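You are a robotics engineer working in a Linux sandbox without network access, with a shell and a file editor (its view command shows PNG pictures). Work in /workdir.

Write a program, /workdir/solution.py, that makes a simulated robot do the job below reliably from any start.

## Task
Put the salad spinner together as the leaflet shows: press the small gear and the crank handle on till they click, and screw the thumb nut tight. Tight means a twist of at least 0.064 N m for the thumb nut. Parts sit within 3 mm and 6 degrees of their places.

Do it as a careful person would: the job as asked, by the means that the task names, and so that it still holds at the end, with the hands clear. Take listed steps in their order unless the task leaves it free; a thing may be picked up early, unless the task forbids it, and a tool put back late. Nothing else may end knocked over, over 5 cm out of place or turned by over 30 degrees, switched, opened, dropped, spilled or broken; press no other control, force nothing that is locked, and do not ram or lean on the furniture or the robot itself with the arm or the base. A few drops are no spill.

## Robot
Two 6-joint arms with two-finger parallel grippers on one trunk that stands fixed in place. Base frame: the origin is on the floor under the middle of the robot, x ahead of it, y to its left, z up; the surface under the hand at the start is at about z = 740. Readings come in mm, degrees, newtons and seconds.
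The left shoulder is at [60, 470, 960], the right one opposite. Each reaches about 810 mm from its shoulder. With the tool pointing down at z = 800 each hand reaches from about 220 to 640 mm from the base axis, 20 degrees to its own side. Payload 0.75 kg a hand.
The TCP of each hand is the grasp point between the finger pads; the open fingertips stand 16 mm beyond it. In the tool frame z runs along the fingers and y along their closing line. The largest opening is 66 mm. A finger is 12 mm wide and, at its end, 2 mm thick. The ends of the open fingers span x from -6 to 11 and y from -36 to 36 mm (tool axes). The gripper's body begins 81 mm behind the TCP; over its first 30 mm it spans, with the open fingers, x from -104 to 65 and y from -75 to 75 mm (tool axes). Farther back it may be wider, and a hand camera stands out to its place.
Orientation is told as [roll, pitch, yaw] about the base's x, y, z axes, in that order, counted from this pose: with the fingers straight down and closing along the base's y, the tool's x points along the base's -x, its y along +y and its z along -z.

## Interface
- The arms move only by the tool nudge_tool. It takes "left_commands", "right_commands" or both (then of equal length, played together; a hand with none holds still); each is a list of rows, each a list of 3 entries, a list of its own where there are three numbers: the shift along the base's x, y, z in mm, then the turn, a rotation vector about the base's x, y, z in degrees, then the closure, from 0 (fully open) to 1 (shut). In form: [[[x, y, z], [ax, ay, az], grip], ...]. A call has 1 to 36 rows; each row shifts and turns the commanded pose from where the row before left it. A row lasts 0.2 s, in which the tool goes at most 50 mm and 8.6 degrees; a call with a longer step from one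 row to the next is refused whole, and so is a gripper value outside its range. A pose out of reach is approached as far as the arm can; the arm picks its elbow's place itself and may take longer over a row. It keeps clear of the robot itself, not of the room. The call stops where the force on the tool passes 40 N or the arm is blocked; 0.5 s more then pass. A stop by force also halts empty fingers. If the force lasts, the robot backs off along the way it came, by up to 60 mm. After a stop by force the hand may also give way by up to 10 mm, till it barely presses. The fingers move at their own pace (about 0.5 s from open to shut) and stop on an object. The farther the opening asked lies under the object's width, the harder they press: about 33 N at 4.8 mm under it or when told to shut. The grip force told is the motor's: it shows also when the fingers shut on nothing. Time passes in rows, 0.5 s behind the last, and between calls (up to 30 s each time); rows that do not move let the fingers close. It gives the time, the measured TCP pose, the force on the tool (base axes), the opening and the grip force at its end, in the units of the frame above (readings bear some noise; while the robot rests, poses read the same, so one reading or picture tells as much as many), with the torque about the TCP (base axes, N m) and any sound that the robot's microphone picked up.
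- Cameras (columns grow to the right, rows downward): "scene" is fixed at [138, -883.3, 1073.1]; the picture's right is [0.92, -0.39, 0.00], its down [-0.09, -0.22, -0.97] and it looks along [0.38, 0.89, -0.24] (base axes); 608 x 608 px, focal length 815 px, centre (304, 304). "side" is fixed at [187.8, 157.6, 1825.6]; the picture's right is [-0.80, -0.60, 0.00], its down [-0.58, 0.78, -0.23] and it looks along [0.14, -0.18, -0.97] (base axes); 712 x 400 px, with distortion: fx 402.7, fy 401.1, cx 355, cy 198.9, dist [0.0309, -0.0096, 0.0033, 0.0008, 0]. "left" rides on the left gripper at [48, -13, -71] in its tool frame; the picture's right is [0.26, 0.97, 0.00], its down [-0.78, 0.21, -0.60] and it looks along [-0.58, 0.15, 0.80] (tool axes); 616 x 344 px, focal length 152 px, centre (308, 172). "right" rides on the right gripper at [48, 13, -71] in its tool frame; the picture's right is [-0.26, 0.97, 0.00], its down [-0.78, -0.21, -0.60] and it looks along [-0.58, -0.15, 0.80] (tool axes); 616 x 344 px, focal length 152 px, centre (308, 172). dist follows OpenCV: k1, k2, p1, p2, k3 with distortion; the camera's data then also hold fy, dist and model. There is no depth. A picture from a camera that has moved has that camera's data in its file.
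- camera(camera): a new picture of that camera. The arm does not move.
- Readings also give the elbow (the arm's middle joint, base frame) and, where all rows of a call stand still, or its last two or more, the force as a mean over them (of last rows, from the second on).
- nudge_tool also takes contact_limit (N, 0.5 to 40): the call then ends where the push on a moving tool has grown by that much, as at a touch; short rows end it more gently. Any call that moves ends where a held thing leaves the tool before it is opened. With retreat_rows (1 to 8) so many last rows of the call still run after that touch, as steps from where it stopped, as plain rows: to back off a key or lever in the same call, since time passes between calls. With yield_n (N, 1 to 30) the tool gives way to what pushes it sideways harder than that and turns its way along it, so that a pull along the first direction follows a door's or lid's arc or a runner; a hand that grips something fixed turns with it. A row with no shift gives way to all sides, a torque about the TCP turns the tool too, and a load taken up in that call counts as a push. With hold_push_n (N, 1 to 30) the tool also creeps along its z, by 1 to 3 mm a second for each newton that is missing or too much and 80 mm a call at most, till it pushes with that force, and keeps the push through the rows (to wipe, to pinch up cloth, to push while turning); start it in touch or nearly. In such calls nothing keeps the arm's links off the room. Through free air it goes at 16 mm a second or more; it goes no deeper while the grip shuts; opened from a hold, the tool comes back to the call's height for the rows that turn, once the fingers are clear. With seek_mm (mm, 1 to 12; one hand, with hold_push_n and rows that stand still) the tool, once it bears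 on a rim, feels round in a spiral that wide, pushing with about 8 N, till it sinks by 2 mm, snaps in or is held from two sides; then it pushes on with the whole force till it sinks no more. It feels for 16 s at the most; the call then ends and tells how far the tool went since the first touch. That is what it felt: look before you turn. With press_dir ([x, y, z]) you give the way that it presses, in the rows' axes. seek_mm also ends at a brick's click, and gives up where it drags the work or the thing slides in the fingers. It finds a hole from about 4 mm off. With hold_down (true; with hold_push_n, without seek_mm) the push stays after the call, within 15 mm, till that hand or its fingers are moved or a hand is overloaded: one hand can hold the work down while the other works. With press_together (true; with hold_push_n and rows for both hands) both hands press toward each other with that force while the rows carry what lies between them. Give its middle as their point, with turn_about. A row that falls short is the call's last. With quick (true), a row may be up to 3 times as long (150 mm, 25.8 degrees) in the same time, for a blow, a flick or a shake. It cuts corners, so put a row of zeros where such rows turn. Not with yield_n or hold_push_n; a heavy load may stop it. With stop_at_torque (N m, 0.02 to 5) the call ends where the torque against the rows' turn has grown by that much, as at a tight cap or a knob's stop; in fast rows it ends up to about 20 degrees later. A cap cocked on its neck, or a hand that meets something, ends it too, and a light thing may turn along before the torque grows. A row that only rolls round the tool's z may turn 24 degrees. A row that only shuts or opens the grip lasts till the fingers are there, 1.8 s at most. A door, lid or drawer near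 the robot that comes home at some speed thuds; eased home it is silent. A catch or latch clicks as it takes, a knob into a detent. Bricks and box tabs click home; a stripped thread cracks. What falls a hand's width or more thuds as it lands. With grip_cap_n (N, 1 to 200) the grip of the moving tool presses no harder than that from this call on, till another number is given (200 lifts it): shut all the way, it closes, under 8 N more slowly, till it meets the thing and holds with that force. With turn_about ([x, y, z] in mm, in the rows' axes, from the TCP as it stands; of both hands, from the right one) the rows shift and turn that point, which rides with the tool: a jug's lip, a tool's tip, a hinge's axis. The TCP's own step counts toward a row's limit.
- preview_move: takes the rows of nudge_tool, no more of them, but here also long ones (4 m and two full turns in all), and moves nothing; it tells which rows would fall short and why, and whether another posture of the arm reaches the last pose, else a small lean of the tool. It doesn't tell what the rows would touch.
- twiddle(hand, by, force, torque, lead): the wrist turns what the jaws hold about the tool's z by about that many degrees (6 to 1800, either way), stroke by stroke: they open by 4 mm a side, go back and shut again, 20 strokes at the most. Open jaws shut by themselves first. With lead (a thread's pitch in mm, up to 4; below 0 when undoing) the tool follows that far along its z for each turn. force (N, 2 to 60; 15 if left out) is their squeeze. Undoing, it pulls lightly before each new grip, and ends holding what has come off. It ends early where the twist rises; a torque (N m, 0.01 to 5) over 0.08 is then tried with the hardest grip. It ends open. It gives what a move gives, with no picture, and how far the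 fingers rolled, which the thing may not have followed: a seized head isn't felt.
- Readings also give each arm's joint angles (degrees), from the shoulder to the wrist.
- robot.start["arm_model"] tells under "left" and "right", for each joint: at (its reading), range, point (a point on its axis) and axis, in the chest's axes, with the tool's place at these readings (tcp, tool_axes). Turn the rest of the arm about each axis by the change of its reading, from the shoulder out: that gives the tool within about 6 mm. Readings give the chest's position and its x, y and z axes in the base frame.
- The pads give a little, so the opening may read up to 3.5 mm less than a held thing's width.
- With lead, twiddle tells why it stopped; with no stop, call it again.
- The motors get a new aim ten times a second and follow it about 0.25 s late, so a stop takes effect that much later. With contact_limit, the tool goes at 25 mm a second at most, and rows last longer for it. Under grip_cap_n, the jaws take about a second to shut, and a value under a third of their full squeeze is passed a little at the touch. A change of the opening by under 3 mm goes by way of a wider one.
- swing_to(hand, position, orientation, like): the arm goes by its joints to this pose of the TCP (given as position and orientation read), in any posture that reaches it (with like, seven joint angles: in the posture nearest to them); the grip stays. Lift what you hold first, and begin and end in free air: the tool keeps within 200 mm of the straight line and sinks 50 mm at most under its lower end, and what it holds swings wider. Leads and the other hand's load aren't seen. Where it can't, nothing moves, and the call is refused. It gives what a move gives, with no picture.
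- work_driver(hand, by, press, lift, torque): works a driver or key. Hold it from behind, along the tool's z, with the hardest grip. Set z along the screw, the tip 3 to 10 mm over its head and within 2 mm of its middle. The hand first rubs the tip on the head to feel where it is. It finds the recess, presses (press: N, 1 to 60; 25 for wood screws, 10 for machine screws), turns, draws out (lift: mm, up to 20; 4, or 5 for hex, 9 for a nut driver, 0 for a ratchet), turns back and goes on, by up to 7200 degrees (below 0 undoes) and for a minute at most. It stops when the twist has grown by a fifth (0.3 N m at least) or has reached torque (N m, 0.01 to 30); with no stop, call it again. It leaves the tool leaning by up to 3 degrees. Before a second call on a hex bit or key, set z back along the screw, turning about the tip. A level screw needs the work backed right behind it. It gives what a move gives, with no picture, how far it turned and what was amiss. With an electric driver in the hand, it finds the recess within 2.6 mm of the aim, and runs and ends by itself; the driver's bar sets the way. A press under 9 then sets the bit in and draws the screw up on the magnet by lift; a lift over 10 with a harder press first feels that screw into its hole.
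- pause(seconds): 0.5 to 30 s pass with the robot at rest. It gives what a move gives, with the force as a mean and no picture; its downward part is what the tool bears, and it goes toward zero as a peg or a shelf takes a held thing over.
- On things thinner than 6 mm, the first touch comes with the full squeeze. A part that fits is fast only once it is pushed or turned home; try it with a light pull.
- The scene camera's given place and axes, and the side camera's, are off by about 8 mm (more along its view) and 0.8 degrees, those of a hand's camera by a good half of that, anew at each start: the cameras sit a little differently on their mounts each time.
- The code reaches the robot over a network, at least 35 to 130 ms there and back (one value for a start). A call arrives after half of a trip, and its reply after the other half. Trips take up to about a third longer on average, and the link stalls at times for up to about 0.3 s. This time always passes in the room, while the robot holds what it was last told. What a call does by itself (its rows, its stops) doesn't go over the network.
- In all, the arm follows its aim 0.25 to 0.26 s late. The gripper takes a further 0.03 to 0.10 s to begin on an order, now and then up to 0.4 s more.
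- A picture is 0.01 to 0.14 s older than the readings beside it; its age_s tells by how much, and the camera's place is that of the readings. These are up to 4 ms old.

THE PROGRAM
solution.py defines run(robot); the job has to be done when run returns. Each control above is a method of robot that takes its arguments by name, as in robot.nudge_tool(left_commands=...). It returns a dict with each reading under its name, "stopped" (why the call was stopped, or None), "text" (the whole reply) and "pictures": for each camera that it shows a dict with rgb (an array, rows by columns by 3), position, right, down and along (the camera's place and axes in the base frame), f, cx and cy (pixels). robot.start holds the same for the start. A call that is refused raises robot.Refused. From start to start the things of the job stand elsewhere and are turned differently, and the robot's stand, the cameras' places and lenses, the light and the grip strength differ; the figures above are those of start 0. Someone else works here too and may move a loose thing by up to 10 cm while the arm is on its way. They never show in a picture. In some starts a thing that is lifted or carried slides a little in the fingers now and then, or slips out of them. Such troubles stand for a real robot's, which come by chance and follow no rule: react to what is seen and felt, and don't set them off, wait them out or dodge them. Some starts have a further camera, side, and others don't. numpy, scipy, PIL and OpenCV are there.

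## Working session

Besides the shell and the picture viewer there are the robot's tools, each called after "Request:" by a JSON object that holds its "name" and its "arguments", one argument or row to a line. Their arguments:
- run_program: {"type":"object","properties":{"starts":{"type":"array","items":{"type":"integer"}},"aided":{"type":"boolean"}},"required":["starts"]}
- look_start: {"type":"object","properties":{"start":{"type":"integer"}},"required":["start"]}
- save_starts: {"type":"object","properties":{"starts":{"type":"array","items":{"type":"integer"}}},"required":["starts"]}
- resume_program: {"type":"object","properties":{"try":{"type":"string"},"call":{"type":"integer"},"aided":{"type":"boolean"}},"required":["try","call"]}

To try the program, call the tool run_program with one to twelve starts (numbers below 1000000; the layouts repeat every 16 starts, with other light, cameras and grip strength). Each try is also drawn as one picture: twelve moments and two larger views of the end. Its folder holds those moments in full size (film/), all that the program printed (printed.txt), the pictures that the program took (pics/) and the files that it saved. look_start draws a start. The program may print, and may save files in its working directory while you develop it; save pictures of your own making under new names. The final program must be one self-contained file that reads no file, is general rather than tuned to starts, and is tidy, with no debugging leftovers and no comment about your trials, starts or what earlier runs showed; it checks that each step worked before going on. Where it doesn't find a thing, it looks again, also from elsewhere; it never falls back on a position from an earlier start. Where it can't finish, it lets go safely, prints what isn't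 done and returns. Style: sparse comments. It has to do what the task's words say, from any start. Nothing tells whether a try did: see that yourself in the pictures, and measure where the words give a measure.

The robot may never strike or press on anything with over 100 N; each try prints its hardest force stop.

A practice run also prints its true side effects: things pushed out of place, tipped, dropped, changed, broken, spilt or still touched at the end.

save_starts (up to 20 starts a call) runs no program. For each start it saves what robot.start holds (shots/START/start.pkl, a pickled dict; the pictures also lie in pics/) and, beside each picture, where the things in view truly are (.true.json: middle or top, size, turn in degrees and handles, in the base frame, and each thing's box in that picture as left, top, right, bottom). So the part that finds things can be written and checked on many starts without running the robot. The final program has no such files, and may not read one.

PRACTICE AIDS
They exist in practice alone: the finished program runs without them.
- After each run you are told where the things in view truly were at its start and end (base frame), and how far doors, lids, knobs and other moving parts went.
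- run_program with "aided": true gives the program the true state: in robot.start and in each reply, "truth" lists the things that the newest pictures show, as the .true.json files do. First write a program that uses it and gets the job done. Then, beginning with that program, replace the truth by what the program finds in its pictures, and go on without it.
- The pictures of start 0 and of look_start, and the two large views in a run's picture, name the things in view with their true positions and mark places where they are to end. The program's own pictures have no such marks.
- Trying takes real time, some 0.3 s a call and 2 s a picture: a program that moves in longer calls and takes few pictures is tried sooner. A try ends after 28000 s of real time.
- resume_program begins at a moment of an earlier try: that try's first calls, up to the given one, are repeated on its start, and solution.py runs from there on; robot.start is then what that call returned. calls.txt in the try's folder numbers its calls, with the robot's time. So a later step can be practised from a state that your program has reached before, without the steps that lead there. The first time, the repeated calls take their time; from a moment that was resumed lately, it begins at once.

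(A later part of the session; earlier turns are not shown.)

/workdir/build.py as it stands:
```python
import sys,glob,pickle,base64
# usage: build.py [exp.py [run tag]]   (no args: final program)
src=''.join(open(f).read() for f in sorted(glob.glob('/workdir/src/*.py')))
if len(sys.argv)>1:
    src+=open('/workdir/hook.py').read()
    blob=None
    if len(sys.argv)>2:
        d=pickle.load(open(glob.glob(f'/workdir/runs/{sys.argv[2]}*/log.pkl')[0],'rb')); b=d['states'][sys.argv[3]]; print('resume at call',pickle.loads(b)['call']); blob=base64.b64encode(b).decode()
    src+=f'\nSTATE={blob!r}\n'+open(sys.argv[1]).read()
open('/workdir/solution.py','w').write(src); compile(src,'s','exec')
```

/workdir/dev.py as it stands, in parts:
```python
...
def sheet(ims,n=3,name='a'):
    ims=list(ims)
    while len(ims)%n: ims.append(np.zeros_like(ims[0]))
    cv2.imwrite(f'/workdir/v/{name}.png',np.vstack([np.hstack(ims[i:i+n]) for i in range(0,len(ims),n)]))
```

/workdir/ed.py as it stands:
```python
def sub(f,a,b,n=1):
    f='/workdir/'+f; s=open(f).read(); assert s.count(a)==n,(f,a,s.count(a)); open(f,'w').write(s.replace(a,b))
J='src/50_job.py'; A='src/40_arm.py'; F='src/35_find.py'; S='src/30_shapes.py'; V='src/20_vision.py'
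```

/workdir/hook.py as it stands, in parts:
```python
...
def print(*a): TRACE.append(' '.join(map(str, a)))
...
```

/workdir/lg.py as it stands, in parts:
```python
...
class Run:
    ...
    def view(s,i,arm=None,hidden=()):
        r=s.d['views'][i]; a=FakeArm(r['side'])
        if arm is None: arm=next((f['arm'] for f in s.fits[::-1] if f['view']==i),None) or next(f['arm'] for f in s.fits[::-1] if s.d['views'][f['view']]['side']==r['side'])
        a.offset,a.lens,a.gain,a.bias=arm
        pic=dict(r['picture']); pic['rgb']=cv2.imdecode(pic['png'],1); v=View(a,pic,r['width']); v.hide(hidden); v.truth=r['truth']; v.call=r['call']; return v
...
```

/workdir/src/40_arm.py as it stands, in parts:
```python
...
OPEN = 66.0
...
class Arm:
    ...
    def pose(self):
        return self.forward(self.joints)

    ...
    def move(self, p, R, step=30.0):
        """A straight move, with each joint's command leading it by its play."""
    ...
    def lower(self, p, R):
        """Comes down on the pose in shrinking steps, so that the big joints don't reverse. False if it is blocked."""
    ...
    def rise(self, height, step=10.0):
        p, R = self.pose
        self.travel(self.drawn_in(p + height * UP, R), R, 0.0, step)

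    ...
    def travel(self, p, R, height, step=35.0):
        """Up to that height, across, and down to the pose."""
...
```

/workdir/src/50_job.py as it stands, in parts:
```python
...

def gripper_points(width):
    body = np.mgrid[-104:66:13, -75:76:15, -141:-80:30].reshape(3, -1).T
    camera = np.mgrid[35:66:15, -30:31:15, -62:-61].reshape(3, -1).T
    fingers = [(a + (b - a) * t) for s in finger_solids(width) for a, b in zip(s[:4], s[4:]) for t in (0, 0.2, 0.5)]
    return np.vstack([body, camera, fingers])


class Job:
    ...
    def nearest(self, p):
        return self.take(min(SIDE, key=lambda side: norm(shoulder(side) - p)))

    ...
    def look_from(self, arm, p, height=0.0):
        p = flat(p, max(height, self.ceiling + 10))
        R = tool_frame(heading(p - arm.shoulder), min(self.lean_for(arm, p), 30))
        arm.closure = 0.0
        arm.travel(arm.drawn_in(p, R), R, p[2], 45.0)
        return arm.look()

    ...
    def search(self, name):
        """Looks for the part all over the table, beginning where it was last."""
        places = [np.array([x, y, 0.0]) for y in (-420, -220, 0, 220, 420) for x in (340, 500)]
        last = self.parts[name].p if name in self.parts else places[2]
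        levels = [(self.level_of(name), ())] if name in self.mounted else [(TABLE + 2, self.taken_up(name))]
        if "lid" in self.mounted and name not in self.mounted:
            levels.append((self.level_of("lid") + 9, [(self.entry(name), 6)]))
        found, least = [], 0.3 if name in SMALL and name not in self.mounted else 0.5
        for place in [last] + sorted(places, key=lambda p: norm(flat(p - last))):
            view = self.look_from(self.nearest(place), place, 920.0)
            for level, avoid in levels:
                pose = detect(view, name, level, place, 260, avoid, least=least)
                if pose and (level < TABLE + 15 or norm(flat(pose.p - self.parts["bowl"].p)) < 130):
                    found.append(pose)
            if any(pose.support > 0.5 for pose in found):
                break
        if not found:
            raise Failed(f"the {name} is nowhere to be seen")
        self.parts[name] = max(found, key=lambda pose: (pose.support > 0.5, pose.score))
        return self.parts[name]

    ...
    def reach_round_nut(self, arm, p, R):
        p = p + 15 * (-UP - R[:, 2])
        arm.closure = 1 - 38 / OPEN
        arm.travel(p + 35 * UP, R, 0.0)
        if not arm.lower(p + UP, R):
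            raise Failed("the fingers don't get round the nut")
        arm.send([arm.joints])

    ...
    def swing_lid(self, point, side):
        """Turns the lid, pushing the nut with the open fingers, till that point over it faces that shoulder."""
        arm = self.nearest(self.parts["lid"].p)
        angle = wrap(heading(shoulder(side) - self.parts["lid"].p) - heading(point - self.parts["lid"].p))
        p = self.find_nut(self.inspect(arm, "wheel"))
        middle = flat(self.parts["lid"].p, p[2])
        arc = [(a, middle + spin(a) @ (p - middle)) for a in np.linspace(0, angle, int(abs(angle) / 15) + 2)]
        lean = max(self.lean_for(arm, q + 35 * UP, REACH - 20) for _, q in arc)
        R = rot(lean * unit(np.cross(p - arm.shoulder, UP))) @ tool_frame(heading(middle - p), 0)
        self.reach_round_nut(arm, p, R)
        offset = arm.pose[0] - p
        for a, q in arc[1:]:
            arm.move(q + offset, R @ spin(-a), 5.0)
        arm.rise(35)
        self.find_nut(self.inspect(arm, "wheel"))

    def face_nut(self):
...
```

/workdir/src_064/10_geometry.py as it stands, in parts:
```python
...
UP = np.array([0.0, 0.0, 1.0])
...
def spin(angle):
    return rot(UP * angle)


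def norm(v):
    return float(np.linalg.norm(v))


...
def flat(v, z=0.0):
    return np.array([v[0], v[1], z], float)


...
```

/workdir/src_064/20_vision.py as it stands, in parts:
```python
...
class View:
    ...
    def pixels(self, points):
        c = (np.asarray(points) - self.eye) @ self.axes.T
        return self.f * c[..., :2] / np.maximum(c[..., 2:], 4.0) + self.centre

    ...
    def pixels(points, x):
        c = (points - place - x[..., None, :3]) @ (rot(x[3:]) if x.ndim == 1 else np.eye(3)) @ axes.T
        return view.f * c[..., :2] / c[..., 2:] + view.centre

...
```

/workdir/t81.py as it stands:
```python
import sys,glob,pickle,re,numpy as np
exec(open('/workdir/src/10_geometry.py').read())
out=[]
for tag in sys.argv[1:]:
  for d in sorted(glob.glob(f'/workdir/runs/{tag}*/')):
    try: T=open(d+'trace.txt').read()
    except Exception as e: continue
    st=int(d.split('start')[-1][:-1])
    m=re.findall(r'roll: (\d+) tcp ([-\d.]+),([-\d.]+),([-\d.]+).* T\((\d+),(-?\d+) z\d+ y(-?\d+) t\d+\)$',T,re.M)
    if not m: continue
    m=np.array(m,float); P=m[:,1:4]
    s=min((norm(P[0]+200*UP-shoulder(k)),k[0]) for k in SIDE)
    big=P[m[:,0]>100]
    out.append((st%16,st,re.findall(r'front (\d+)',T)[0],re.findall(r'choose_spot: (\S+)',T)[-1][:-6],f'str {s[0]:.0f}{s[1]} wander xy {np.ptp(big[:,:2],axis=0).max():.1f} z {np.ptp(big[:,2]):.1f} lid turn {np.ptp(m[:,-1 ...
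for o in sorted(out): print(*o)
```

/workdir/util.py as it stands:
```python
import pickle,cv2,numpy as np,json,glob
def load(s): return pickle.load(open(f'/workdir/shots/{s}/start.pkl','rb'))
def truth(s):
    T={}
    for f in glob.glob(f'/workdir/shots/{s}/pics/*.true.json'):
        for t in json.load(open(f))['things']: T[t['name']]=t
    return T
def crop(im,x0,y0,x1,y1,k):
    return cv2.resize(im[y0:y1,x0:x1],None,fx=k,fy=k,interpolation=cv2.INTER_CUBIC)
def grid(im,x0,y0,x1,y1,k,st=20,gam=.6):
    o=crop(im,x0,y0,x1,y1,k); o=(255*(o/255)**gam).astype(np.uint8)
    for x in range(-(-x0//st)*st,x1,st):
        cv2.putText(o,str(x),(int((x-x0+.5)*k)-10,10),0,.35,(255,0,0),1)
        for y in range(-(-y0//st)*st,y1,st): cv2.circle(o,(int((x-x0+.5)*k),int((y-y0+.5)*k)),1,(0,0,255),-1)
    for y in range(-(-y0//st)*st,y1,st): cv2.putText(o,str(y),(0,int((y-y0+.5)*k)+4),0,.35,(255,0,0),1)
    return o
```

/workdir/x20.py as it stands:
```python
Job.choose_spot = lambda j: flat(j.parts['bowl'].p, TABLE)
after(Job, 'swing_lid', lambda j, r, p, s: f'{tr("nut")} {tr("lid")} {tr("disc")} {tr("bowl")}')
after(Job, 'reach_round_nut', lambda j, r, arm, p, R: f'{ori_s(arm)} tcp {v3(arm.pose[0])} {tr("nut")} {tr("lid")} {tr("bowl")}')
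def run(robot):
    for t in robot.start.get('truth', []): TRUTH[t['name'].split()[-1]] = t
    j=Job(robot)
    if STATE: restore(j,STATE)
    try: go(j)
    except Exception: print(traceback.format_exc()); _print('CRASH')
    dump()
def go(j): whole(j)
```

```bash
cd /workdir && for s in 214 222 230; do echo == $s; grep -n "swing_lid\|reach_round\|Trouble\|NOT DONE\|^== 1[01]" runs/069_start$s/trace.txt | cut -c1-220 | tail -12; done
```

```text
== 214
79: 298 reach_round_nut: l lean15 q6 -114 str551 tcp 418.1,1.8,883.5 T(416,-2 z871 y123 t0) T(442,41 z820 y-120 t0) T(442,41 z740 y-93 t0)
83: 322 swing_lid: T(408,79 z871 y17 t0) T(442,42 z820 y133 t0) T(442,42 z807 y-121 t0) T(441,41 z740 y-94 t0)
86: 330 reach_round_nut: l lean0 q6 -152 str540 tcp 413.1,79.7,884.8 T(408,79 z871 y17 t0) T(442,42 z820 y133 t0) T(441,41 z740 y-94 t0)
107: 390 reach_round_nut: l lean18 q6 11 str474 tcp 411.4,83.8,883.5 T(411,80 z863 y4 t0) T(436,36 z820 y119 t0) T(437,37 z740 y-102 t0)
108:Trouble: the wheel is nowhere to be seen.
109:Trouble: the wheel is nowhere to be seen.
110:Trouble: the wheel is nowhere to be seen.
111:Trouble: the wheel is nowhere to be seen.
112:Trouble: the wheel is nowhere to be seen.
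113:Trouble: the wheel is nowhere to be seen.
114:NOT DONE turn the crank into reach
== 222
76: 280 reach_round_nut: l lean19 q6 -99 str551 tcp 447.8,7.7,883.7 T(455,10 z871 y-145 t0) T(488,49 z820 y-130 t0) T(487,50 z740 y-173 t0)
79: 292 swing_lid: T(449,84 z871 y124 t0) T(488,52 z820 y140 t0) T(487,51 z807 y-111 t0) T(487,50 z740 y-173 t0)
82: 300 reach_round_nut: l lean0 q6 -148 str564 tcp 444.8,77.6,881.8 T(449,84 z871 y124 t0) T(488,52 z820 y140 t0) T(487,50 z740 y-173 t0)
110: 367 reach_round_nut: l lean22 q6 10 str481 tcp 443.9,85.7,882.4 T(453,90 z863 y114 t0) T(484,50 z820 y128 t0) T(485,48 z740 y-171 t0)
111:Trouble: the wheel is nowhere to be seen.
112:Trouble: the wheel is nowhere to be seen.
113:Trouble: the wheel is nowhere to be seen.
114:Trouble: the wheel is nowhere to be seen.
115:Trouble: the wheel is nowhere to be seen.
116:Trouble: the wheel is nowhere to be seen.
117:NOT DONE turn the crank into reach
== 230
85: 325 reach_round_nut: l lean33 q6 -106 str549 tcp 483.4,-24.4,880.9 T(478,-35 z871 y115 t0) T(508,6 z820 y-126 t0) T(508,5 z740 y-96 t0)
89: 360 swing_lid: T(469,56 z871 y13 t0) T(501,17 z820 y130 t0) T(501,17 z807 y-134 t0) T(501,15 z740 y-110 t0)
93: 369 reach_round_nut: l lean0 q6 -152 str598 tcp 478.3,62.0,881.7 T(469,56 z871 y13 t0) T(501,17 z820 y130 t0) T(501,15 z740 y-110 t0)
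98:Trouble: the nut is not tight.
102: 384 reach_round_nut: l lean0 q6 -152 str599 tcp 475.6,60.4,890.6 T(466,56 z876 y-170 t3) T(496,16 z817 y128 t3) T(501,15 z740 y-110 t0)
104:Trouble: the wheel is nowhere to be seen.
105:Trouble: the wheel is nowhere to be seen.
106:Trouble: the wheel is nowhere to be seen.
107:Trouble: the wheel is nowhere to be seen.
108:Trouble: the wheel is nowhere to be seen.
109:NOT DONE screw the thumb nut tight
```

```bash
cd /workdir && cat > t88.py <<'E'
import sys,glob,pickle,numpy as np
n=0
for d in sorted(glob.glob('/workdir/runs/0[3-6]*/')):
    try: D=pickle.load(open(d+'log.pkl','rb'))
    except Exception: continue
    st={k:pickle.loads(v)['call'] for k,v in D['states'].items()}
    if '0' not in st or '2' not in st: continue
    n+=1; last=None
    for i,(nm,k,r) in enumerate(D['log']):
        for t in r.get('truth',[]):
            if t['name'].split()[-1]=='bowl':
                c=np.array(t['centre'][:2])
                if last is not None and np.linalg.norm(c-last)>15 and i>st['1']:
                    stage=max([int(a) for a,b in st.items() if a.isdigit() and b<=i])
                    print(d[-14:],'after step',stage,'call',i,last,c)
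                last=c
print(n)
E
timeout 550 python3 t88.py
```

```text
s/031_start17/ after step 7 call 361 [365.  -8.] [350.  -1.]
s/032_start29/ after step 7 call 345 [350.  77.] [367.  76.]
s/034_start39/ after step 7 call 344 [379.  89.] [395.  89.]
s/034_start56/ after step 1 call 67 [421.   4.] [477.  -9.]
s/034_start56/ after step 1 call 86 [483. -11.] [422.  -1.]
s/036_start45/ after step 4 call 206 [354.  62.] [328.  40.]
s/036_start45/ after step 4 call 209 [328.  39.] [314.  32.]
s/036_start45/ after step 4 call 211 [313.  32.] [293.  28.]
s/036_start45/ after step 4 call 229 [284.  22.] [268.  11.]
s/036_start48/ after step 4 call 253 [337. -29.] [321. -30.]
s/036_start48/ after step 4 call 255 [316. -30.] [296. -22.]
s/044_start77/ after step 8 call 337 [353.  78.] [368.  73.]
s/051_start91/ after step 1 call 43 [351. -22.] [335. -76.]
s/051_start91/ after step 1 call 61 [331. -93.] [353. -24.]
/063_start148/ after step 8 call 324 [364.  -8.] [377. -20.]
/063_start149/ after step 8 call 394 [391.  10.] [403.   0.]
/066_start214/ after step 8 call 413 [443.  24.] [456.  15.]
/067_start214/ after step 8 call 323 [428.  51.] [439.  37.]
/067_start214/ after step 8 call 336 [428.  47.] [437.  33.]
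/067_start214/ after step 8 call 348 [428.  42.] [437.  28.]
/067_start214/ after step 8 call 362 [437.  28.] [400.  21.]
/067_start214/ after step 8 call 421 [410.  22.] [435. -37.]
/067_start214/ after step 9 call 441 [435. -38.] [452. -40.]
/067_start214/ after step 9 call 442 [452. -40.] [442. -23.]
/067_start222/ after step 8 call 286 [479.  49.] [466.  59.]
/067_start222/ after step 8 call 287 [466.  59.] [478.  43.]
/067_start222/ after step 8 call 301 [478.  43.] [468.  57.]
/067_start222/ after step 8 call 302 [468.  57.] [481.  43.]
/067_start225/ after step 8 call 290 [464.  37.] [454.  24.]
/067_start225/ after step 8 call 291 [454.  24.] [465.  37.]
/067_start225/ after step 8 call 302 [465.  37.] [453.  22.]
/067_start225/ after step 8 call 303 [453.  22.] [463.  35.]
/067_start225/ after step 8 call 314 [463.  35.] [452.  21.]
/067_start225/ after step 8 call 315 [452.  21.] [462.  35.]
/067_start225/ after step 8 call 326 [462.  35.] [450.  19.]
/067_start225/ after step 8 call 327 [450.  19.] [460.  32.]
/067_start225/ after step 8 call 339 [460.  32.] [445.  17.]
/067_start225/ after step 8 call 340 [445.  17.] [455.  31.]
/067_start225/ after step 8 call 351 [455.  31.] [443.  15.]
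/067_start225/ after step 8 call 352 [443.  15.] [453.  27.]
/067_start225/ after step 8 call 363 [453.  27.] [439.  13.]
/067_start225/ after step 8 call 364 [439.  13.] [449.  25.]
/067_start225/ after step 8 call 376 [449.  25.] [438.  14.]
/067_start225/ after step 8 call 377 [438.  14.] [452.  28.]
/067_start225/ after step 8 call 388 [452.  28.] [441.  13.]
/067_start225/ after step 8 call 401 [450.  24.] [439.  12.]
/067_start225/ after step 8 call 402 [439.  12.] [448.  25.]
/067_start225/ after step 8 call 413 [448.  25.] [436.  12.]
/067_start225/ after step 8 call 425 [446.  22.] [439.   8.]
/067_start225/ after step 8 call 437 [446.  17.] [436.   4.]
/067_start225/ after step 8 call 461 [440.  10.] [424.  -3.]
/067_start230/ after step 8 call 403 [413.  26.] [394.  25.]
/067_start230/ after step 8 call 469 [395.  29.] [407.  16.]
/067_start233/ after step 8 call 293 [531.   7.] [521.  -8.]
/067_start233/ after step 8 call 294 [521.  -8.] [536.   7.]
/067_start233/ after step 8 call 305 [536.   7.] [525.  -7.]
/067_start233/ after step 8 call 306 [525.  -7.] [540.   8.]
/067_start233/ after step 8 call 317 [540.   8.] [528.  -5.]
/067_start233/ after step 8 call 318 [528.  -5.] [540.   7.]
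/067_start233/ after step 8 call 329 [540.   7.] [526.  -5.]
/067_start233/ after step 8 call 330 [526.  -5.] [538.   8.]
/067_start233/ after step 8 call 341 [538.   8.] [526.  -6.]
/067_start233/ after step 8 call 342 [526.  -6.] [540.   9.]
/067_start233/ after step 8 call 353 [540.   9.] [527.  -4.]
/067_start233/ after step 8 call 354 [527.  -4.] [539.   9.]
/067_start233/ after step 8 call 365 [539.   9.] [528.  -4.]
/067_start233/ after step 8 call 366 [528.  -4.] [542.  10.]
/067_start233/ after step 8 call 380 [542.  10.] [529.  -3.]
/067_start233/ after step 8 call 381 [529.  -3.] [543.  12.]
/067_start233/ after step 8 call 392 [543.  12.] [529.  -3.]
/067_start233/ after step 8 call 393 [529.  -3.] [541.  11.]
/067_start233/ after step 8 call 404 [541.  11.] [523.   2.]
/067_start233/ after step 8 call 405 [523.   2.] [534.  14.]
/067_start233/ after step 8 call 416 [534.  14.] [521.   1.]
/067_start233/ after step 8 call 417 [521.   1.] [535.  14.]
/067_start233/ after step 8 call 428 [535.  14.] [521.   1.]
/067_start233/ after step 8 call 429 [521.   1.] [532.  13.]
/067_start233/ after step 8 call 440 [532.  13.] [504. -16.]
/067_start233/ after step 8 call 454 [506. -14.] [494. -26.]
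/067_start233/ after step 8 call 467 [505. -16.] [463. -32.]
/069_start214/ after step 9 call 399 [439. -18.] [456. -21.]
135
```

```bash
cd /workdir && grep -h "pick: handle" runs/05[0-9]*/trace.txt runs/06[0-7]*/trace.txt | grep -o " [lr] lean[0-9]*" | sort | uniq -c | sort -k2,2 -k3.5n | tr '\n' ' '; echo; python3 t81.py 061 062 063 066 | tail -50
```

```text
      1  r lean12       1  r lean15       1  r lean23       1  r lean6       2  r lean2       2  r lean36       2  r lean5       6  r lean4       7  r lean1      31  r lean35      73  r lean0 
0 208 247 368.0,0.0 str 526r wander xy 1.4 z 1.5 lid turn 9 troubles 0
4 132 293 364.0,-12.0 str 517r wander xy 2.6 z 1.9 lid turn 3 troubles 0
4 148 293 364.0,-12.0 str 516r wander xy 5.7 z 2.5 lid turn 15 troubles 0
5 133 333 404.0,4.0 str 554r wander xy 3.0 z 2.8 lid turn 8 troubles 0
5 149 333 404.0,4.0 str 553r wander xy 2.1 z 1.4 lid turn 16 troubles 2
6 134 367 436.0,20.0 str 579r wander xy 1.6 z 3.5 lid turn 5 troubles 1
6 150 368 436.0,12.0 str 572r wander xy 5.0 z 3.5 lid turn 3 troubles 1
6 214 371 440.0,24.0 str 583r wander xy 38.4 z 23.6 lid turn 79 troubles 4
6 230 374 444.0,32.0 str 604l wander xy 3.9 z 9.2 lid turn 12 troubles 6
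7 135 309 384.0,92.0 str 533l wander xy 3.5 z 4.1 lid turn 2 troubles 0
7 151 308 384.0,92.0 str 531l wander xy 1.6 z 1.8 lid turn 7 troubles 1
8 136 336 408.0,8.0 str 557r wander xy 2.1 z 3.4 lid turn 7 troubles 0
9 137 273 352.0,44.0 str 554r wander xy 2.4 z 2.4 lid turn 2 troubles 0
11 139 271 352.0,-24.0 str 497r wander xy 4.3 z 4.3 lid turn 4 troubles 0
11 203 273 352.0,-24.0 str 503r wander xy 3.6 z 1.8 lid turn 19 troubles 0
12 204 284 368.0,0.0 str 533r wander xy 3.4 z 3.2 lid turn 11 troubles 0
```

```bash
cd /workdir && python3 - <<'E'
from ed import *
sub(J,'''def gripper_points(width):''','''def astride(p, R):
    """Where a leaning tool stands round the nut, with no fingertip lower than an upright tool's at p."""
    return p - 15 * (UP + R[:, 2]) + 19 * abs(R[2, 1]) * UP


def gripper_points(width):''')
sub(J,'''        p = p + 15 * (-UP - R[:, 2])
        arm.closure = 1 - 38 / OPEN
        arm.travel(p + 35 * UP, R, 0.0)
        if not arm.lower(p + UP, R):''','''        arm.closure = 1 - 38 / OPEN
        arm.travel(astride(p, R) + 35 * UP, R, 0.0)
        if not arm.lower(astride(p, R) + UP, R):''')
sub(J,'''        offset = arm.pose[0] - p
        for a, q in arc[1:]:
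            arm.move(q + offset, R @ spin(-a), 5.0)
        arm.rise(35)
''','''        for a, q in arc[1:]:
            arm.move(astride(q, R @ spin(-a)), R @ spin(-a), 5.0)
        self.parts["wheel"].p = flat(arc[-1][1], self.parts["wheel"].p[2])
        arm.rise(35)
''')
sub(J,'''            view = self.look_from(self.nearest(place), place, 920.0)''','''            view = self.look_from(self.nearest(place), place, levels[0][0] + 178)''')
E
python3 build.py x20.py
```

```text
(no output)
```

Request:
{"name": "run_program", "arguments": {
  "starts": [214,222,225],
  "aided": true
}}

```text
start 214: the program ran to its end; ended at 686 s after 558 calls; force stops 0; side effects: none; picture: runs/070_start214/film.png
truly, at the start (base frame, mm): spinner bowl middle [438.0, 41.0, 783.0], turned -95.0 degrees; spinner basket middle [481.0, 384.0, 776.0], turned -93.0 degrees; drive disc middle [628.0, 271.0, 766.0], turned -93.0 degrees; spinner lid middle [612.0, -194.0, 772.0], turned -179.0 degrees; crank wheel middle [548.0, -439.0, 759.0], turned 70.0 degrees; small gear middle [413.0, -134.0, 751.0], turned 110.0 degrees; thumb nut middle [471.0, -276.0, 751.0], turned 93.0 degrees; crank handle middle [489.0, -140.0, 759.0], turned 122.0 degrees; black parts tray middle [544.0, -255.0, 746.0], turned -90.0 degrees; grey parts tray middle [553.0, 330.0, 746.0], turned -93.0 degrees
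truly, at the end (base frame, mm): spinner bowl middle [438.0, 41.0, 783.0], turned -95.0 degrees; spinner basket middle [439.0, 41.0, 781.0], turned -128.0 degrees; drive disc middle [439.0, 42.0, 829.0], turned -123.0 degrees; spinner lid middle [438.0, 43.0, 847.0], turned -127.0 degrees; crank wheel middle [548.0, -439.0, 759.0], turned 70.0 degrees; small gear middle [406.0, -237.0, 760.0], turned 86.0 degrees; thumb nut middle [477.0, -275.0, 751.0], turned 92.0 degrees; crank handle middle [496.0, -140.0, 759.0], turned 122.0 degrees; black parts tray middle [551.0, -255.0, 746.0], turned -90.0 degrees; grey parts tray middle [553.0, 330.0, 746.0], turned -93.0 degrees; green napkin middle [548.0, -586.0, 758.0]
['Trouble: stopped in row 16 (right hand): the held thing left', 'Trouble: the gear could not be gripped.', 'Trouble: the gear could not be gripped.', 'Trouble: the gear could not be gripped.', 'Trouble: the gear could not be gripped.', 'Trouble: the gear could not be gripped.', 'NOT DONE press the small gear on']

start 222: the program ran to its end; ended at 515 s after 441 calls; force stops 0; side effects: none; picture: runs/070_start222/film.png
truly, at the start (base frame, mm): spinner bowl middle [486.0, 50.0, 783.0], turned -173.0 degrees; spinner basket middle [475.0, 373.0, 776.0], turned -84.0 degrees; drive disc middle [638.0, 285.0, 766.0], turned -84.0 degrees; spinner lid middle [606.0, -231.0, 771.0], turned -85.0 degrees; crank wheel middle [445.0, -325.0, 762.0], turned -90.0 degrees; small gear middle [446.0, -80.0, 747.0], turned 88.0 degrees; thumb nut middle [349.0, -287.0, 747.0], turned 167.0 degrees; crank handle middle [491.0, -450.0, 755.0], turned -14.0 degrees; black parts tray middle [540.0, -255.0, 746.0], turned -90.0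 degrees; grey parts tray middle [555.0, 331.0, 746.0], turned -84.0 degrees
truly, at the end (base frame, mm): spinner bowl middle [485.0, 50.0, 783.0], turned -172.0 degrees; spinner basket middle [485.0, 50.0, 781.0], turned -120.0 degrees; drive disc middle [485.0, 49.0, 829.0], turned -108.0 degrees; spinner lid middle [484.0, 49.0, 847.0], turned -116.0 degrees; crank wheel middle [458.0, -5.0, 859.0], turned -111.0 degrees; small gear middle [485.0, 49.0, 848.0], turned 117.0 degrees; thumb nut middle [462.0, 4.0, 870.0], turned -132.0 degrees; crank handle middle [444.0, -41.0, 878.0], turned 32.0 degrees; black parts tray middle [541.0, -254.0, 746.0], turned -90.0 degrees; grey parts tray middle [555.0, 331.0, 746.0], turned -84.0 degrees
[]

start 225: the program ran to its end; ended at 541 s after 427 calls; force stops 0; side effects: none; picture: runs/070_start225/film.png
truly, at the start (base frame, mm): spinner bowl middle [465.0, 35.0, 783.0], turned -90.0 degrees; spinner basket middle [353.0, 382.0, 776.0], turned -89.0 degrees; drive disc middle [508.0, 280.0, 766.0], turned -89.0 degrees; spinner lid middle [502.0, -210.0, 771.0], turned -90.0 degrees; crank wheel middle [321.0, -307.0, 762.0], turned 27.0 degrees; small gear middle [314.0, -216.0, 751.0], turned -148.0 degrees; thumb nut middle [330.0, -70.0, 747.0], turned -135.0 degrees; crank handle middle [391.0, -416.0, 755.0], turned -20.0 degrees; grey parts tray middle [429.0, 334.0, 746.0], turned -89.0 degrees; black parts tray middle [440.0, -255.0, 746.0], turned -90.0 degrees
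truly, at the end (base frame, mm): spinner bowl middle [476.0, 36.0, 783.0], turned -82.0 degrees; spinner basket middle [476.0, 36.0, 781.0], turned -110.0 degrees; drive disc middle [476.0, 36.0, 829.0], turned -97.0 degrees; spinner lid middle [477.0, 35.0, 847.0], turned -60.0 degrees; crank wheel middle [510.0, -15.0, 859.0], turned -37.0 degrees; small gear middle [476.0, 36.0, 848.0], turned -6.0 degrees; thumb nut middle [503.0, -9.0, 870.0], turned -79.0 degrees; crank handle middle [541.0, -37.0, 878.0], turned 42.0 degrees; grey parts tray middle [429.0, 334.0, 746.0], turned -89.0 degrees; black parts tray middle [447.0, -254.0, 746.0], turned -91.0 degrees; green napkin middle [448.0, -586.0, 758.0]
[]
```

```bash
cd /workdir && grep -n "" runs/070_start214/trace.txt | sed -n '38,75p' | cut -c1-250; cat lg.py
```

```text
38: 167 push: 0.0 (442.6,41.9,819.3 y-127 t0.5) T(439,41 z820 y-127 t0) F0
39: 168 measure: gap 0.5 off -0.3,1.7 held 12.4,0.3,25.8 s0.75 w29.6 (442.5,41.9,819.2 y-127 t0.5) T(439,41 z820 y-127 t0) F0
40: 171 push: 4 (443.5,42.9,819.0 y-127 t0.5) T(440,43 z820 y-127 t0) F2
41: 176 seated: True (441.5,42.8,819.0 y-127 t0.5 s0.92/189) rel -1.1,2.5,0.4 T(438,43 z820 y-127 t0)
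42:== 4 at call 176 clock 190.3 pics 38 cpu 13 wall 136
43:== 5 at call 176 clock 190.3 pics 38 cpu 13 wall 136
44: 178 inspect: lid (441.6,43.1,819.2 y-128 t0.5 s0.92/187) T(438,43 z820 y-127 t0)
45: 187 pick: gear (427.5,-360.2,743.8 y13 t0.1 s0.87/78) r lean24 q6 82 str315 w31.5 held 8.3,-0.0,18.1 T(425,-361 z769 y102 t0)
46:   [189] heard: thud
47:   [189] stopped in row 16 (right hand): the held thing left the tool; the commanded pose is now the measured one
48:Trouble: stopped in row 16 (right hand): the held thing left the tool; the commanded pose is now the measured one.
49: 191 inspect: lid (441.7,43.1,819.6 y-127 t0.5 s0.92/187) T(438,43 z820 y-127 t0)
50: 205 search: gear (413.8,-236.7,741.8 y28 t0.0 s0.57/26) T(406,-237 z743 y86 t90)
51: 213 search: gear (413.4,-235.9,742.3 y14 t0.0 s0.58/26) T(406,-237 z743 y86 t90)
52: 242 search: gear (414.8,-237.0,741.9 y-0 t0.0 s0.43/19) T(406,-237 z743 y86 t90)
53: 252 search: gear (414.7,-236.8,741.7 y27 t0.0 s0.52/24) T(406,-237 z743 y86 t90)
54: 260 search: gear (413.7,-236.0,742.3 y15 t0.0 s0.52/23) T(406,-237 z743 y86 t90)
55: 268 search: gear (414.2,-235.8,742.4 y15 t0.0 s0.53/24) T(406,-237 z743 y86 t90)
56:Trouble: the gear could not be gripped.
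57: 270 inspect: lid (441.5,43.1,818.9 y-127 t0.4 s0.90/175) T(438,43 z820 y-127 t0)
58: 279 search: gear (415.5,-236.9,741.7 y24 t0.0 s0.57/26) T(406,-237 z743 y86 t90)
59: 287 search: gear (413.7,-235.7,742.2 y21 t0.0 s0.55/24) T(406,-237 z743 y86 t90)
60: 295 search: gear (413.7,-235.5,742.3 y20 t0.0 s0.53/23) T(406,-237 z743 y86 t90)
61: 303 search: gear (413.3,-236.6,742.3 y10 t0.0 s0.55/24) T(406,-237 z743 y86 t90)
62: 311 search: gear (413.6,-236.3,742.2 y21 t0.0 s0.52/24) T(406,-237 z743 y86 t90)
63: 319 search: gear (414.8,-237.7,741.6 y22 t0.0 s0.57/24) T(406,-237 z743 y86 t90)
64:Trouble: the gear could not be gripped.
65: 321 inspect: lid (442.2,43.6,819.3 y-127 t0.5 s0.90/183) T(438,43 z820 y-127 t0)
66: 349 search: gear (413.3,-236.6,742.3 y3 t0.0 s0.47/21) T(406,-237 z743 y86 t90)
67: 359 search: gear (414.1,-236.6,742.3 y16 t0.0 s0.53/24) T(406,-237 z743 y86 t90)
68: 367 search: gear (414.1,-235.4,742.3 y15 t0.0 s0.56/24) T(406,-237 z743 y86 t90)
69: 375 search: gear (414.9,-237.1,741.7 y24 t0.0 s0.51/23) T(406,-237 z743 y86 t90)
70: 383 search: gear (414.0,-236.2,742.4 y13 t0.0 s0.59/26) T(406,-237 z743 y86 t90)
71: 391 search: gear (414.2,-237.8,741.6 y21 t0.0 s0.51/22) T(406,-237 z743 y86 t90)
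72:Trouble: the gear could not be gripped.
73: 421 search: gear (413.0,-235.8,742.3 y20 t0.0 s0.49/23) T(406,-237 z743 y86 t90)
74: 452 search: gear (414.8,-234.5,741.9 y12 t0.0 s0.49/22) T(406,-237 z743 y86 t90)
75: 462 search: gear (413.9,-236.5,742.4 y16 t0.0 s0.51/23) T(406,-237 z743 y86 t90)
from dev import *
def ori(o): return Rotation.from_euler('xyz',o,degrees=True).as_matrix()@DOWN
class Run:
    def __init__(s,tag):
        s.dir=glob.glob(f'/workdir/runs/{tag}*/')[0]; s.d=pickle.load(open(s.dir+'log.pkl','rb')); s.log=s.d['log']; s.fits=s.d['fits']; s.cache={}
    def view(s,i,arm=None,hidden=()):
        r=s.d['views'][i]; a=FakeArm(r['side'])
        if arm is None: arm=next((f['arm'] for f in s.fits[::-1] if f['view']==i),None) or next(f['arm'] for f in s.fits[::-1] if s.d['views'][f['view']]['side']==r['side'])
        a.offset,a.lens,a.gain,a.bias=arm
        pic=dict(r['picture']); pic['rgb']=cv2.imdecode(pic['png'],1); v=View(a,pic,r['width']); v.hide(hidden); v.truth=r['truth']; v.call=r['call']; return v
    def calls(s,a,b,h):
        for i in range(a,min(b,len(s.log))):
            n,k,r=s.log[i]
            if 'clock' not in r: print(i+1,n,k); continue
            rows=k.get(h+'_commands'); d=np.sum([x[0] for x in rows],0) if rows else None; w=np.sum([x[1] for x in rows],0) if rows else None
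            print(i+1,n[:5],r['clock'],'n',len(rows or ()),d,w,'->',r[h+'_position'],r[h+'_orientation'],'F',r[h+'_ft_force'],'w',r[h+'_gripper_width'],r['stopped'] or '')
    def show(s,sel,n=5,size=380,name='a'):
        ims=[]
        for f in sel:
            v=s.view(f['view'],f['arm'],f['hidden']); p,R,su,c=f['result']
            ims.append(draw(v,STUD_TIP if f['name']=='stud' else HANDLE_FROM_BELOW if f['name']=='head' else WHEEL_FROM_BELOW if f['name']=='below' else SHAPES[f['name']],Pose(p,R),size,text=f"v{f['view']} {f['name']} {f['by']} {su:.2f}/{c}"))
        sheet(ims,n,name)
    def pics(s,idx,n=3,k=1,name='a'):
        sheet([cv2.resize(cv2.imdecode(s.d['views'][i]['picture']['png'],1)[...,::-1],None,fx=k,fy=k,interpolation=cv2.INTER_CUBIC) for i in idx],n,name)
```

View /workdir/runs/070_start214/film.png

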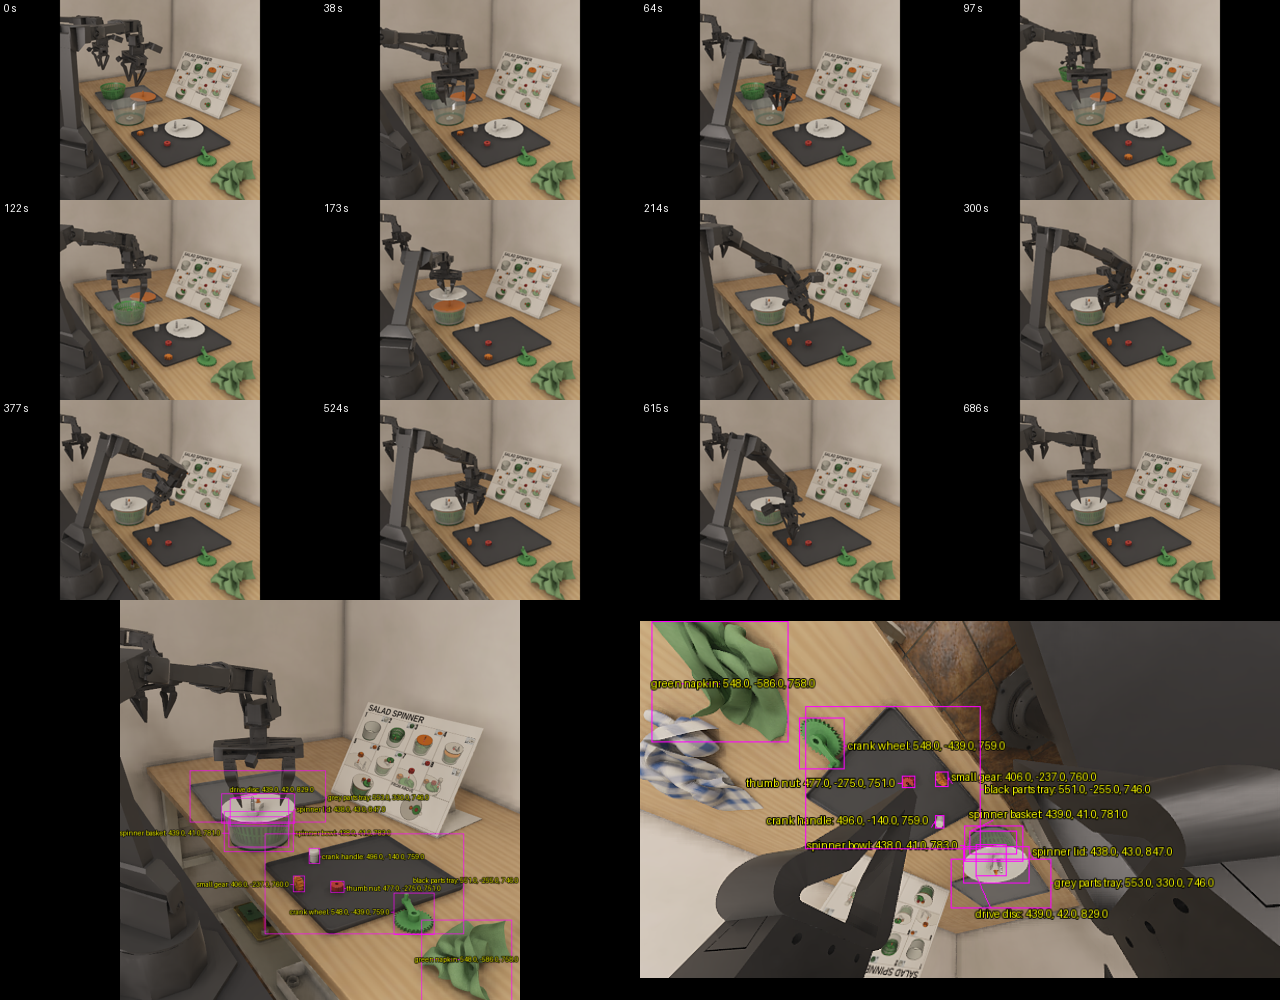

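```bash
cd /workdir && cat > t89.py <<'E'
import sys,glob,pickle,numpy as np
n=0; out=[]
for d in sorted(glob.glob('/workdir/runs/0[2-9]*/')):
    try: D=pickle.load(open(d+'log.pkl','rb'))
    except Exception: continue
    if not isinstance(D,dict) or 'log' not in D: continue
    L=D['log']; n+=1
    for i,(nm,k,r) in enumerate(L):
        if 'held thing left' in str(r.get('stopped')):
            side='right' if 'right' in r['stopped'] else 'left'
            w=next(x[2][side+'_gripper_width'] for x in L[i-1::-1] if 'clock' in x[2])
            W={"basket": 24, "disc": 10.5, "lid": 29, "gear": 31, "wheel": 20.5, "nut": 25.7, "handle": 22}
            T={}
            for x in L[:i]:
                for t in x[2].get('truth',[]): T[t['name'].split()[-1]]=t
            p=np.array(L[i-1][2].get(side+'_position',r[side+'_position']))
            name=min((a for a in W if a in T),key=lambda a:np.linalg.norm(np.array(T[a]['centre'][:2])-p[:2])+5*abs(W[a]-w))
            for x in L[i:i+8]:
                for t in x[2].get('truth',[]): T[t['name'].split()[-1]]=t
            t=T[name]; out.append((name,d[-13:],i,np.round(r[side+'_position']).tolist(),np.round(t['centre']).tolist(),t['foot_top_z'],t.get('tilt')))
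for o in sorted(out): print(*o)
print(n)
E
timeout 550 python3 t89.py; grep -l "held thing" runs/06[45]*/printed.txt runs/05*/printed.txt | wc -l
```

```text
basket /033_start24/ 84 [439.0, 325.0, 892.0] [432.0, 329.0, 776.0] [744.0, 808.0] 0
basket /034_start35/ 83 [424.0, 235.0, 883.0] [420.0, 310.0, 780.0] [741.0, 819.0] 4
basket /034_start38/ 90 [484.0, 357.0, 887.0] [472.0, 381.0, 776.0] [744.0, 808.0] 0
basket /044_start66/ 106 [422.0, 391.0, 890.0] [426.0, 424.0, 776.0] [744.0, 808.0] 0
basket /045_start86/ 109 [484.0, 383.0, 891.0] [480.0, 381.0, 776.0] [744.0, 808.0] 0
basket 063_start134/ 94 [485.0, 381.0, 884.0] [483.0, 384.0, 776.0] [744.0, 808.0] 0
basket 063_start149/ 106 [443.0, 304.0, 888.0] [437.0, 295.0, 776.0] [744.0, 808.0] 0
disc /036_start44/ 227 [311.0, -55.0, 874.0] [350.0, -84.0, 829.0] [807.0, 851.0] 0
disc /045_start76/ 115 [574.0, 223.0, 887.0] [572.0, 224.0, 766.0] [744.0, 788.0] 0
disc /045_start85/ 148 [577.0, 194.0, 888.0] [577.0, 193.0, 766.0] [744.0, 788.0] 0
disc /051_start93/ 154 [508.0, 360.0, 887.0] [508.0, 355.0, 766.0] [744.0, 788.0] 0
disc /052_start90/ 142 [566.0, 259.0, 891.0] [574.0, 272.0, 766.0] [744.0, 788.0] 0
disc /053_start89/ 122 [391.0, 83.0, 879.0] [460.0, 165.0, 773.0] [741.0, 804.0] 6
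gear /044_start68/ 36 [421.0, -354.0, 872.0] [448.0, -351.0, 751.0] [744.0, 757.0] 0
gear 066_start214/ 217 [432.0, 16.0, 891.0] [436.0, 18.0, 849.0] [842.0, 856.0] 0
gear 070_start214/ 188 [432.0, -42.0, 907.0] [406.0, -237.0, 760.0] [743.0, 778.0] 90
lid /033_start26/ 181 [557.0, -212.0, 830.0] [554.0, -207.0, 771.0] [744.0, 798.0] 0
lid /044_start72/ 160 [540.0, -238.0, 906.0] [537.0, -231.0, 771.0] [744.0, 798.0] 0
lid /045_start83/ 156 [558.0, -160.0, 825.0] [552.0, -156.0, 771.0] [744.0, 798.0] 0
lid /045_start86/ 199 [611.0, -192.0, 914.0] [626.0, -191.0, 772.0] [743.0, 802.0] 1
lid 067_start214/ 159 [622.0, -187.0, 912.0] [617.0, -191.0, 772.0] [744.0, 801.0] 1
nut 066_start214/ 413 [428.0, -21.0, 887.0] [405.0, 9.0, 873.0] [866.0, 880.0] 0
nut 067_start222/ 314 [410.0, 46.0, 892.0] [426.0, 28.0, 878.0] [871.0, 885.0] 0
wheel /034_start36/ 240 [386.0, -435.0, 905.0] [392.0, -458.0, 762.0] [744.0, 781.0] 0
wheel /045_start78/ 233 [450.0, -310.0, 912.0] [453.0, -294.0, 762.0] [744.0, 781.0] 0
wheel /045_start85/ 272 [373.0, -359.0, 930.0] [384.0, -398.0, 753.0] [722.0, 783.0] 165
wheel /050_start85/ 38 [374.0, -360.0, 901.0] [384.0, -339.0, 762.0] [744.0, 781.0] 0
wheel /052_start91/ 231 [466.0, -297.0, 929.0] [480.0, -299.0, 763.0] [744.0, 781.0] 0
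wheel /053_start90/ 300 [460.0, -319.0, 931.0] [478.0, -337.0, 762.0] [744.0, 781.0] 0
wheel /053_start90/ 312 [493.0, -346.0, 821.0] [485.0, -342.0, 763.0] [744.0, 781.0] 0
wheel /053_start93/ 349 [345.0, -199.0, 934.0] [337.0, -219.0, 762.0] [744.0, 781.0] 0
wheel /054_start95/ 263 [421.0, -242.0, 801.0] [415.0, -242.0, 762.0] [744.0, 781.0] 0
wheel /055_start89/ 339 [479.0, -307.0, 904.0] [526.0, -237.0, 762.0] [744.0, 781.0] 0
wheel 057_start113/ 322 [331.0, -257.0, 921.0] [322.0, -259.0, 762.0] [744.0, 781.0] 0
wheel 060_start121/ 231 [322.0, -341.0, 819.0] [315.0, -341.0, 762.0] [744.0, 781.0] 0
wheel 060_start129/ 241 [314.0, -310.0, 931.0] [290.0, -341.0, 768.0] [739.0, 797.0] 12
173
2
```

```bash
cd /workdir && cat x17.py; cat dev.py | head -60; cat > t90.py <<'E'
from lg import *
r=Run('070_start214')
V=r.d['views']; idx=[i for i,v in enumerate(V) if 191<v['call']<270]
ims=[]
for i in idx[:15]:
    v=r.view(i); t=v.truth['gear']; c=np.array(t['centre'],float)
    uv=v.pixels(c).astype(int); im=cv2.copyMakeBorder(np.clip(v.rgb,0,255).astype(np.uint8),60,60,60,60,cv2.BORDER_CONSTANT)
    if not(0<uv[0]<616 and 0<uv[1]<344): continue
    im=cv2.resize(im[uv[1]+20:uv[1]+100,uv[0]+20:uv[0]+100],(240,240),interpolation=cv2.INTER_CUBIC); cv2.putText(im,f'v{i}',(2,14),0,.5,(255,255,0)); ims.append(im)
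sheet(ims,5,'a')
print(t)
E
python3 t90.py
```

```text
def run(robot):
    for t in robot.start.get('truth', []): TRUTH[t['name'].split()[-1]] = t
    j=Job(robot)
    if STATE: restore(j,STATE)
    try: go(j)
    except Exception: print(traceback.format_exc()); _print('CRASH')
    dump()
after(Job, 'measure_held', lambda j, r, arm, v: f'{ps(r)} {tr(arm.holds)} {ori_s(arm)} w{arm.width}' if lies(j.parts[arm.holds]) else '')
after(Job, 'release', lambda j, r, arm: f'{ori_s(arm)} {tr("wheel")}')
after(Job, 'righting_turn', lambda j, r, arm, p: f'{tilt_of(r):.0f}')
after(Arm, 'grip', lambda arm, r, w, **k: f'{w} -> {arm.width} tcp {v3(arm.pose[0])} {tr("wheel")}')
_grasps = Job.grasps; MODE = [0]
def grasps(j, arm, name, lean):
    if not MODE[0]: yield from _grasps(j, arm, name, lean); return
    pose = j.parts[name]
    for turn in (0,):
        R = tool_frame(heading(pose.R[:, 0]) + turn, -36)
        low = min((R @ [x, 0, 15.65])[2] for x in (-1, 8.65))
        yield turn / 20, flat(pose.p - R @ [2.5, 0, 10], pose.p[2] + 10 - low), R
Job.grasps = grasps
def flip(j, rng):
    j.search('wheel'); arm = j.choose_arm('wheel')[0]; j.pick(arm, 'wheel', 0)
    keep = j.parts['wheel']; j.parts['wheel'] = Pose(keep.p, FALLEN['wheel']); p = j.free_place(arm, 'wheel'); j.parts['wheel'] = keep
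    j.free_place = lambda *a: p
    j.level_turn = lambda a, q: spin(140) @ Job.level_turn(j, a, q)
    try: j.put_aside(arm)
    finally: del j.free_place, j.level_turn
    j.search('wheel')
    MODE[0] = 1
    try:
        arm = j.choose_arm('wheel')[0]; j.pick(arm, 'wheel', 0)
    finally: MODE[0] = 0
    keep = j.parts['wheel']; j.parts['wheel'] = Pose(keep.p, FALLEN['wheel']); p = j.free_place(arm, 'wheel'); j.parts['wheel'] = keep
    out = heading(p - arm.shoulder) + 80 + rng.uniform(-10, 25)
    R = tool_frame(out, 85); Q = R @ arm.held.R; p = p - lowest('wheel', Q) * UP
    j.carry(arm, p + 80 * UP, Q); arm.lower(*arm.tool_pose(p + 25 * UP, Q))
    arm.grip(40); arm.holds = None
    arm.move(arm.pose[0] - 40 * R[:, 2] + 30 * UP, R, 8.0); arm.rise(70); j.link.call('pause', seconds=1.0)
    j.look_from(arm, p)
    j.parts['wheel'] = Pose(flat(p, 744))
    print('Trouble INJECT', tr('wheel'))
    return True
def fetch(j):
    name = 'wheel'; target = flat(j.spot, 880)
    arm, lean, needed = j.choose_arm(name, target)
    if needed > max(lean + 8, 20):
        j.set_aside(name)
        arm, lean, _ = j.choose_arm(name, target)
    j.pick(arm, name, lean)
    if lies(j.parts[name]): raise Failed('fallen over')
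    j.put_aside(arm)
def go(j):
    rng = np.random.default_rng(int(abs(j.link.reading['right_position'][0] * 10 + j.link.reading['left_ft_force'][0] * 1000)))
    whole(j, 0, 0); j.mounted = ['bowl']; j.put_on('basket') if 0 else None; whole(j, 1, 4)
    for k in range(2):
        if not j.attempt(lambda: flip(j, rng), 2): break
        mark(j, f'f{k}')
        ok = j.attempt(lambda: fetch(j), 3); print('Trouble RESULT', ok, tr('wheel'))
        if not ok: break
after(Arm, 'swing_to', lambda arm, r, p, R: f'{r} {arm.read("joint angles")} {v3(arm.pose[0] - p)}')
import glob,pickle,json,sys,time
exec(''.join(open(f).read() for f in sorted(glob.glob('/workdir/src/[123]*.py'))))
from util import load,truth,crop
np.set_printoptions(precision=2,suppress=True,linewidth=200)
class FakeArm:
    def __init__(s,side): s.side=side; s.lens=mount(side); s.gain=np.ones(3); s.bias=np.zeros(3); s.offset=np.zeros(6)
    def forward(s,q): return forward(s.side,q+s.offset)
def start_view(s,h):
    st=load(s); a=FakeArm(h); v=View(a,st['pictures'][h],st[h+'_gripper_width'])
    a.lens=calibrate_lens(h,[v]); v.place(); v.maps={}; a.gain=white_balance(v); v.maps={}
    return v
def views_of(run,start):
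    L=pickle.load(open(f'/workdir/runs/{run}/log.pkl','rb')); st=load(start); last=st
    arms={h:FakeArm(h) for h in SIDE}; V={}
    for h in SIDE: V[h]=View(arms[h],st['pictures'][h],st[h+'_gripper_width'])
    for i,(n,k,r) in enumerate(L):
        if 'left_position' in r: last=r
        if n=='camera' and k['camera'] in SIDE:
            h=k['camera']; V[i]=View(arms[h],r['pictures'][h],last[h+'_gripper_width']); V[i].reading=last
    for h in SIDE:
        o=[v for v in V.values() if v.arm.side==h and v.width>60][:4]
        arms[h].lens=calibrate_lens(h,o); V[h].place(); V[h].maps={}; arms[h].gain=white_balance(V[h])
    for v in V.values(): v.place(); v.maps={}
    return V,arms
def draw(view,shape,pose,size=440,half=None,gam=.8,text=''):
    E=shape.outline(view,pose.p,pose.R,1.5)
    U=np.vstack([e[1] for e in E]) if E else view.pixels(pose.p)[None]
    c=(U.min(0)+U.max(0))/2; half=half or max(np.ptp(U,axis=0).max()*.58,15); k=size/2/half
    o=cv2.warpAffine(np.ascontiguousarray(view.rgb[...,::-1]),np.array([[k,0,size/2-k*c[0]],[0,k,size/2-k*c[1]]]),(size,size),flags=cv2.INTER_CUBIC)
    o=(255*(np.clip(o,0,255)/255)**gam).astype(np.uint8)
    for u in U: cv2.circle(o,tuple(np.rint(((u-c)*k+size/2)*16).astype(int)),12,(255,0,255),-1,cv2.LINE_AA,4)
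    if text: cv2.putText(o,text,(3,13),0,.42,(0,255,255),1,cv2.LINE_AA)
    return o
def sheet(ims,n=3,name='a'):
    ims=list(ims)
    while len(ims)%n: ims.append(np.zeros_like(ims[0]))
    cv2.imwrite(f'/workdir/v/{name}.png',np.vstack([np.hstack(ims[i:i+n]) for i in range(0,len(ims),n)]))
{'name': 'small gear', 'centre': [406.0, -237.0, 760.0], 'size': [33.0, 33.0, 14.0], 'yaw': 86.0, 'tilt': 90, 'foot_top_z': [743.0, 778.0]}
```

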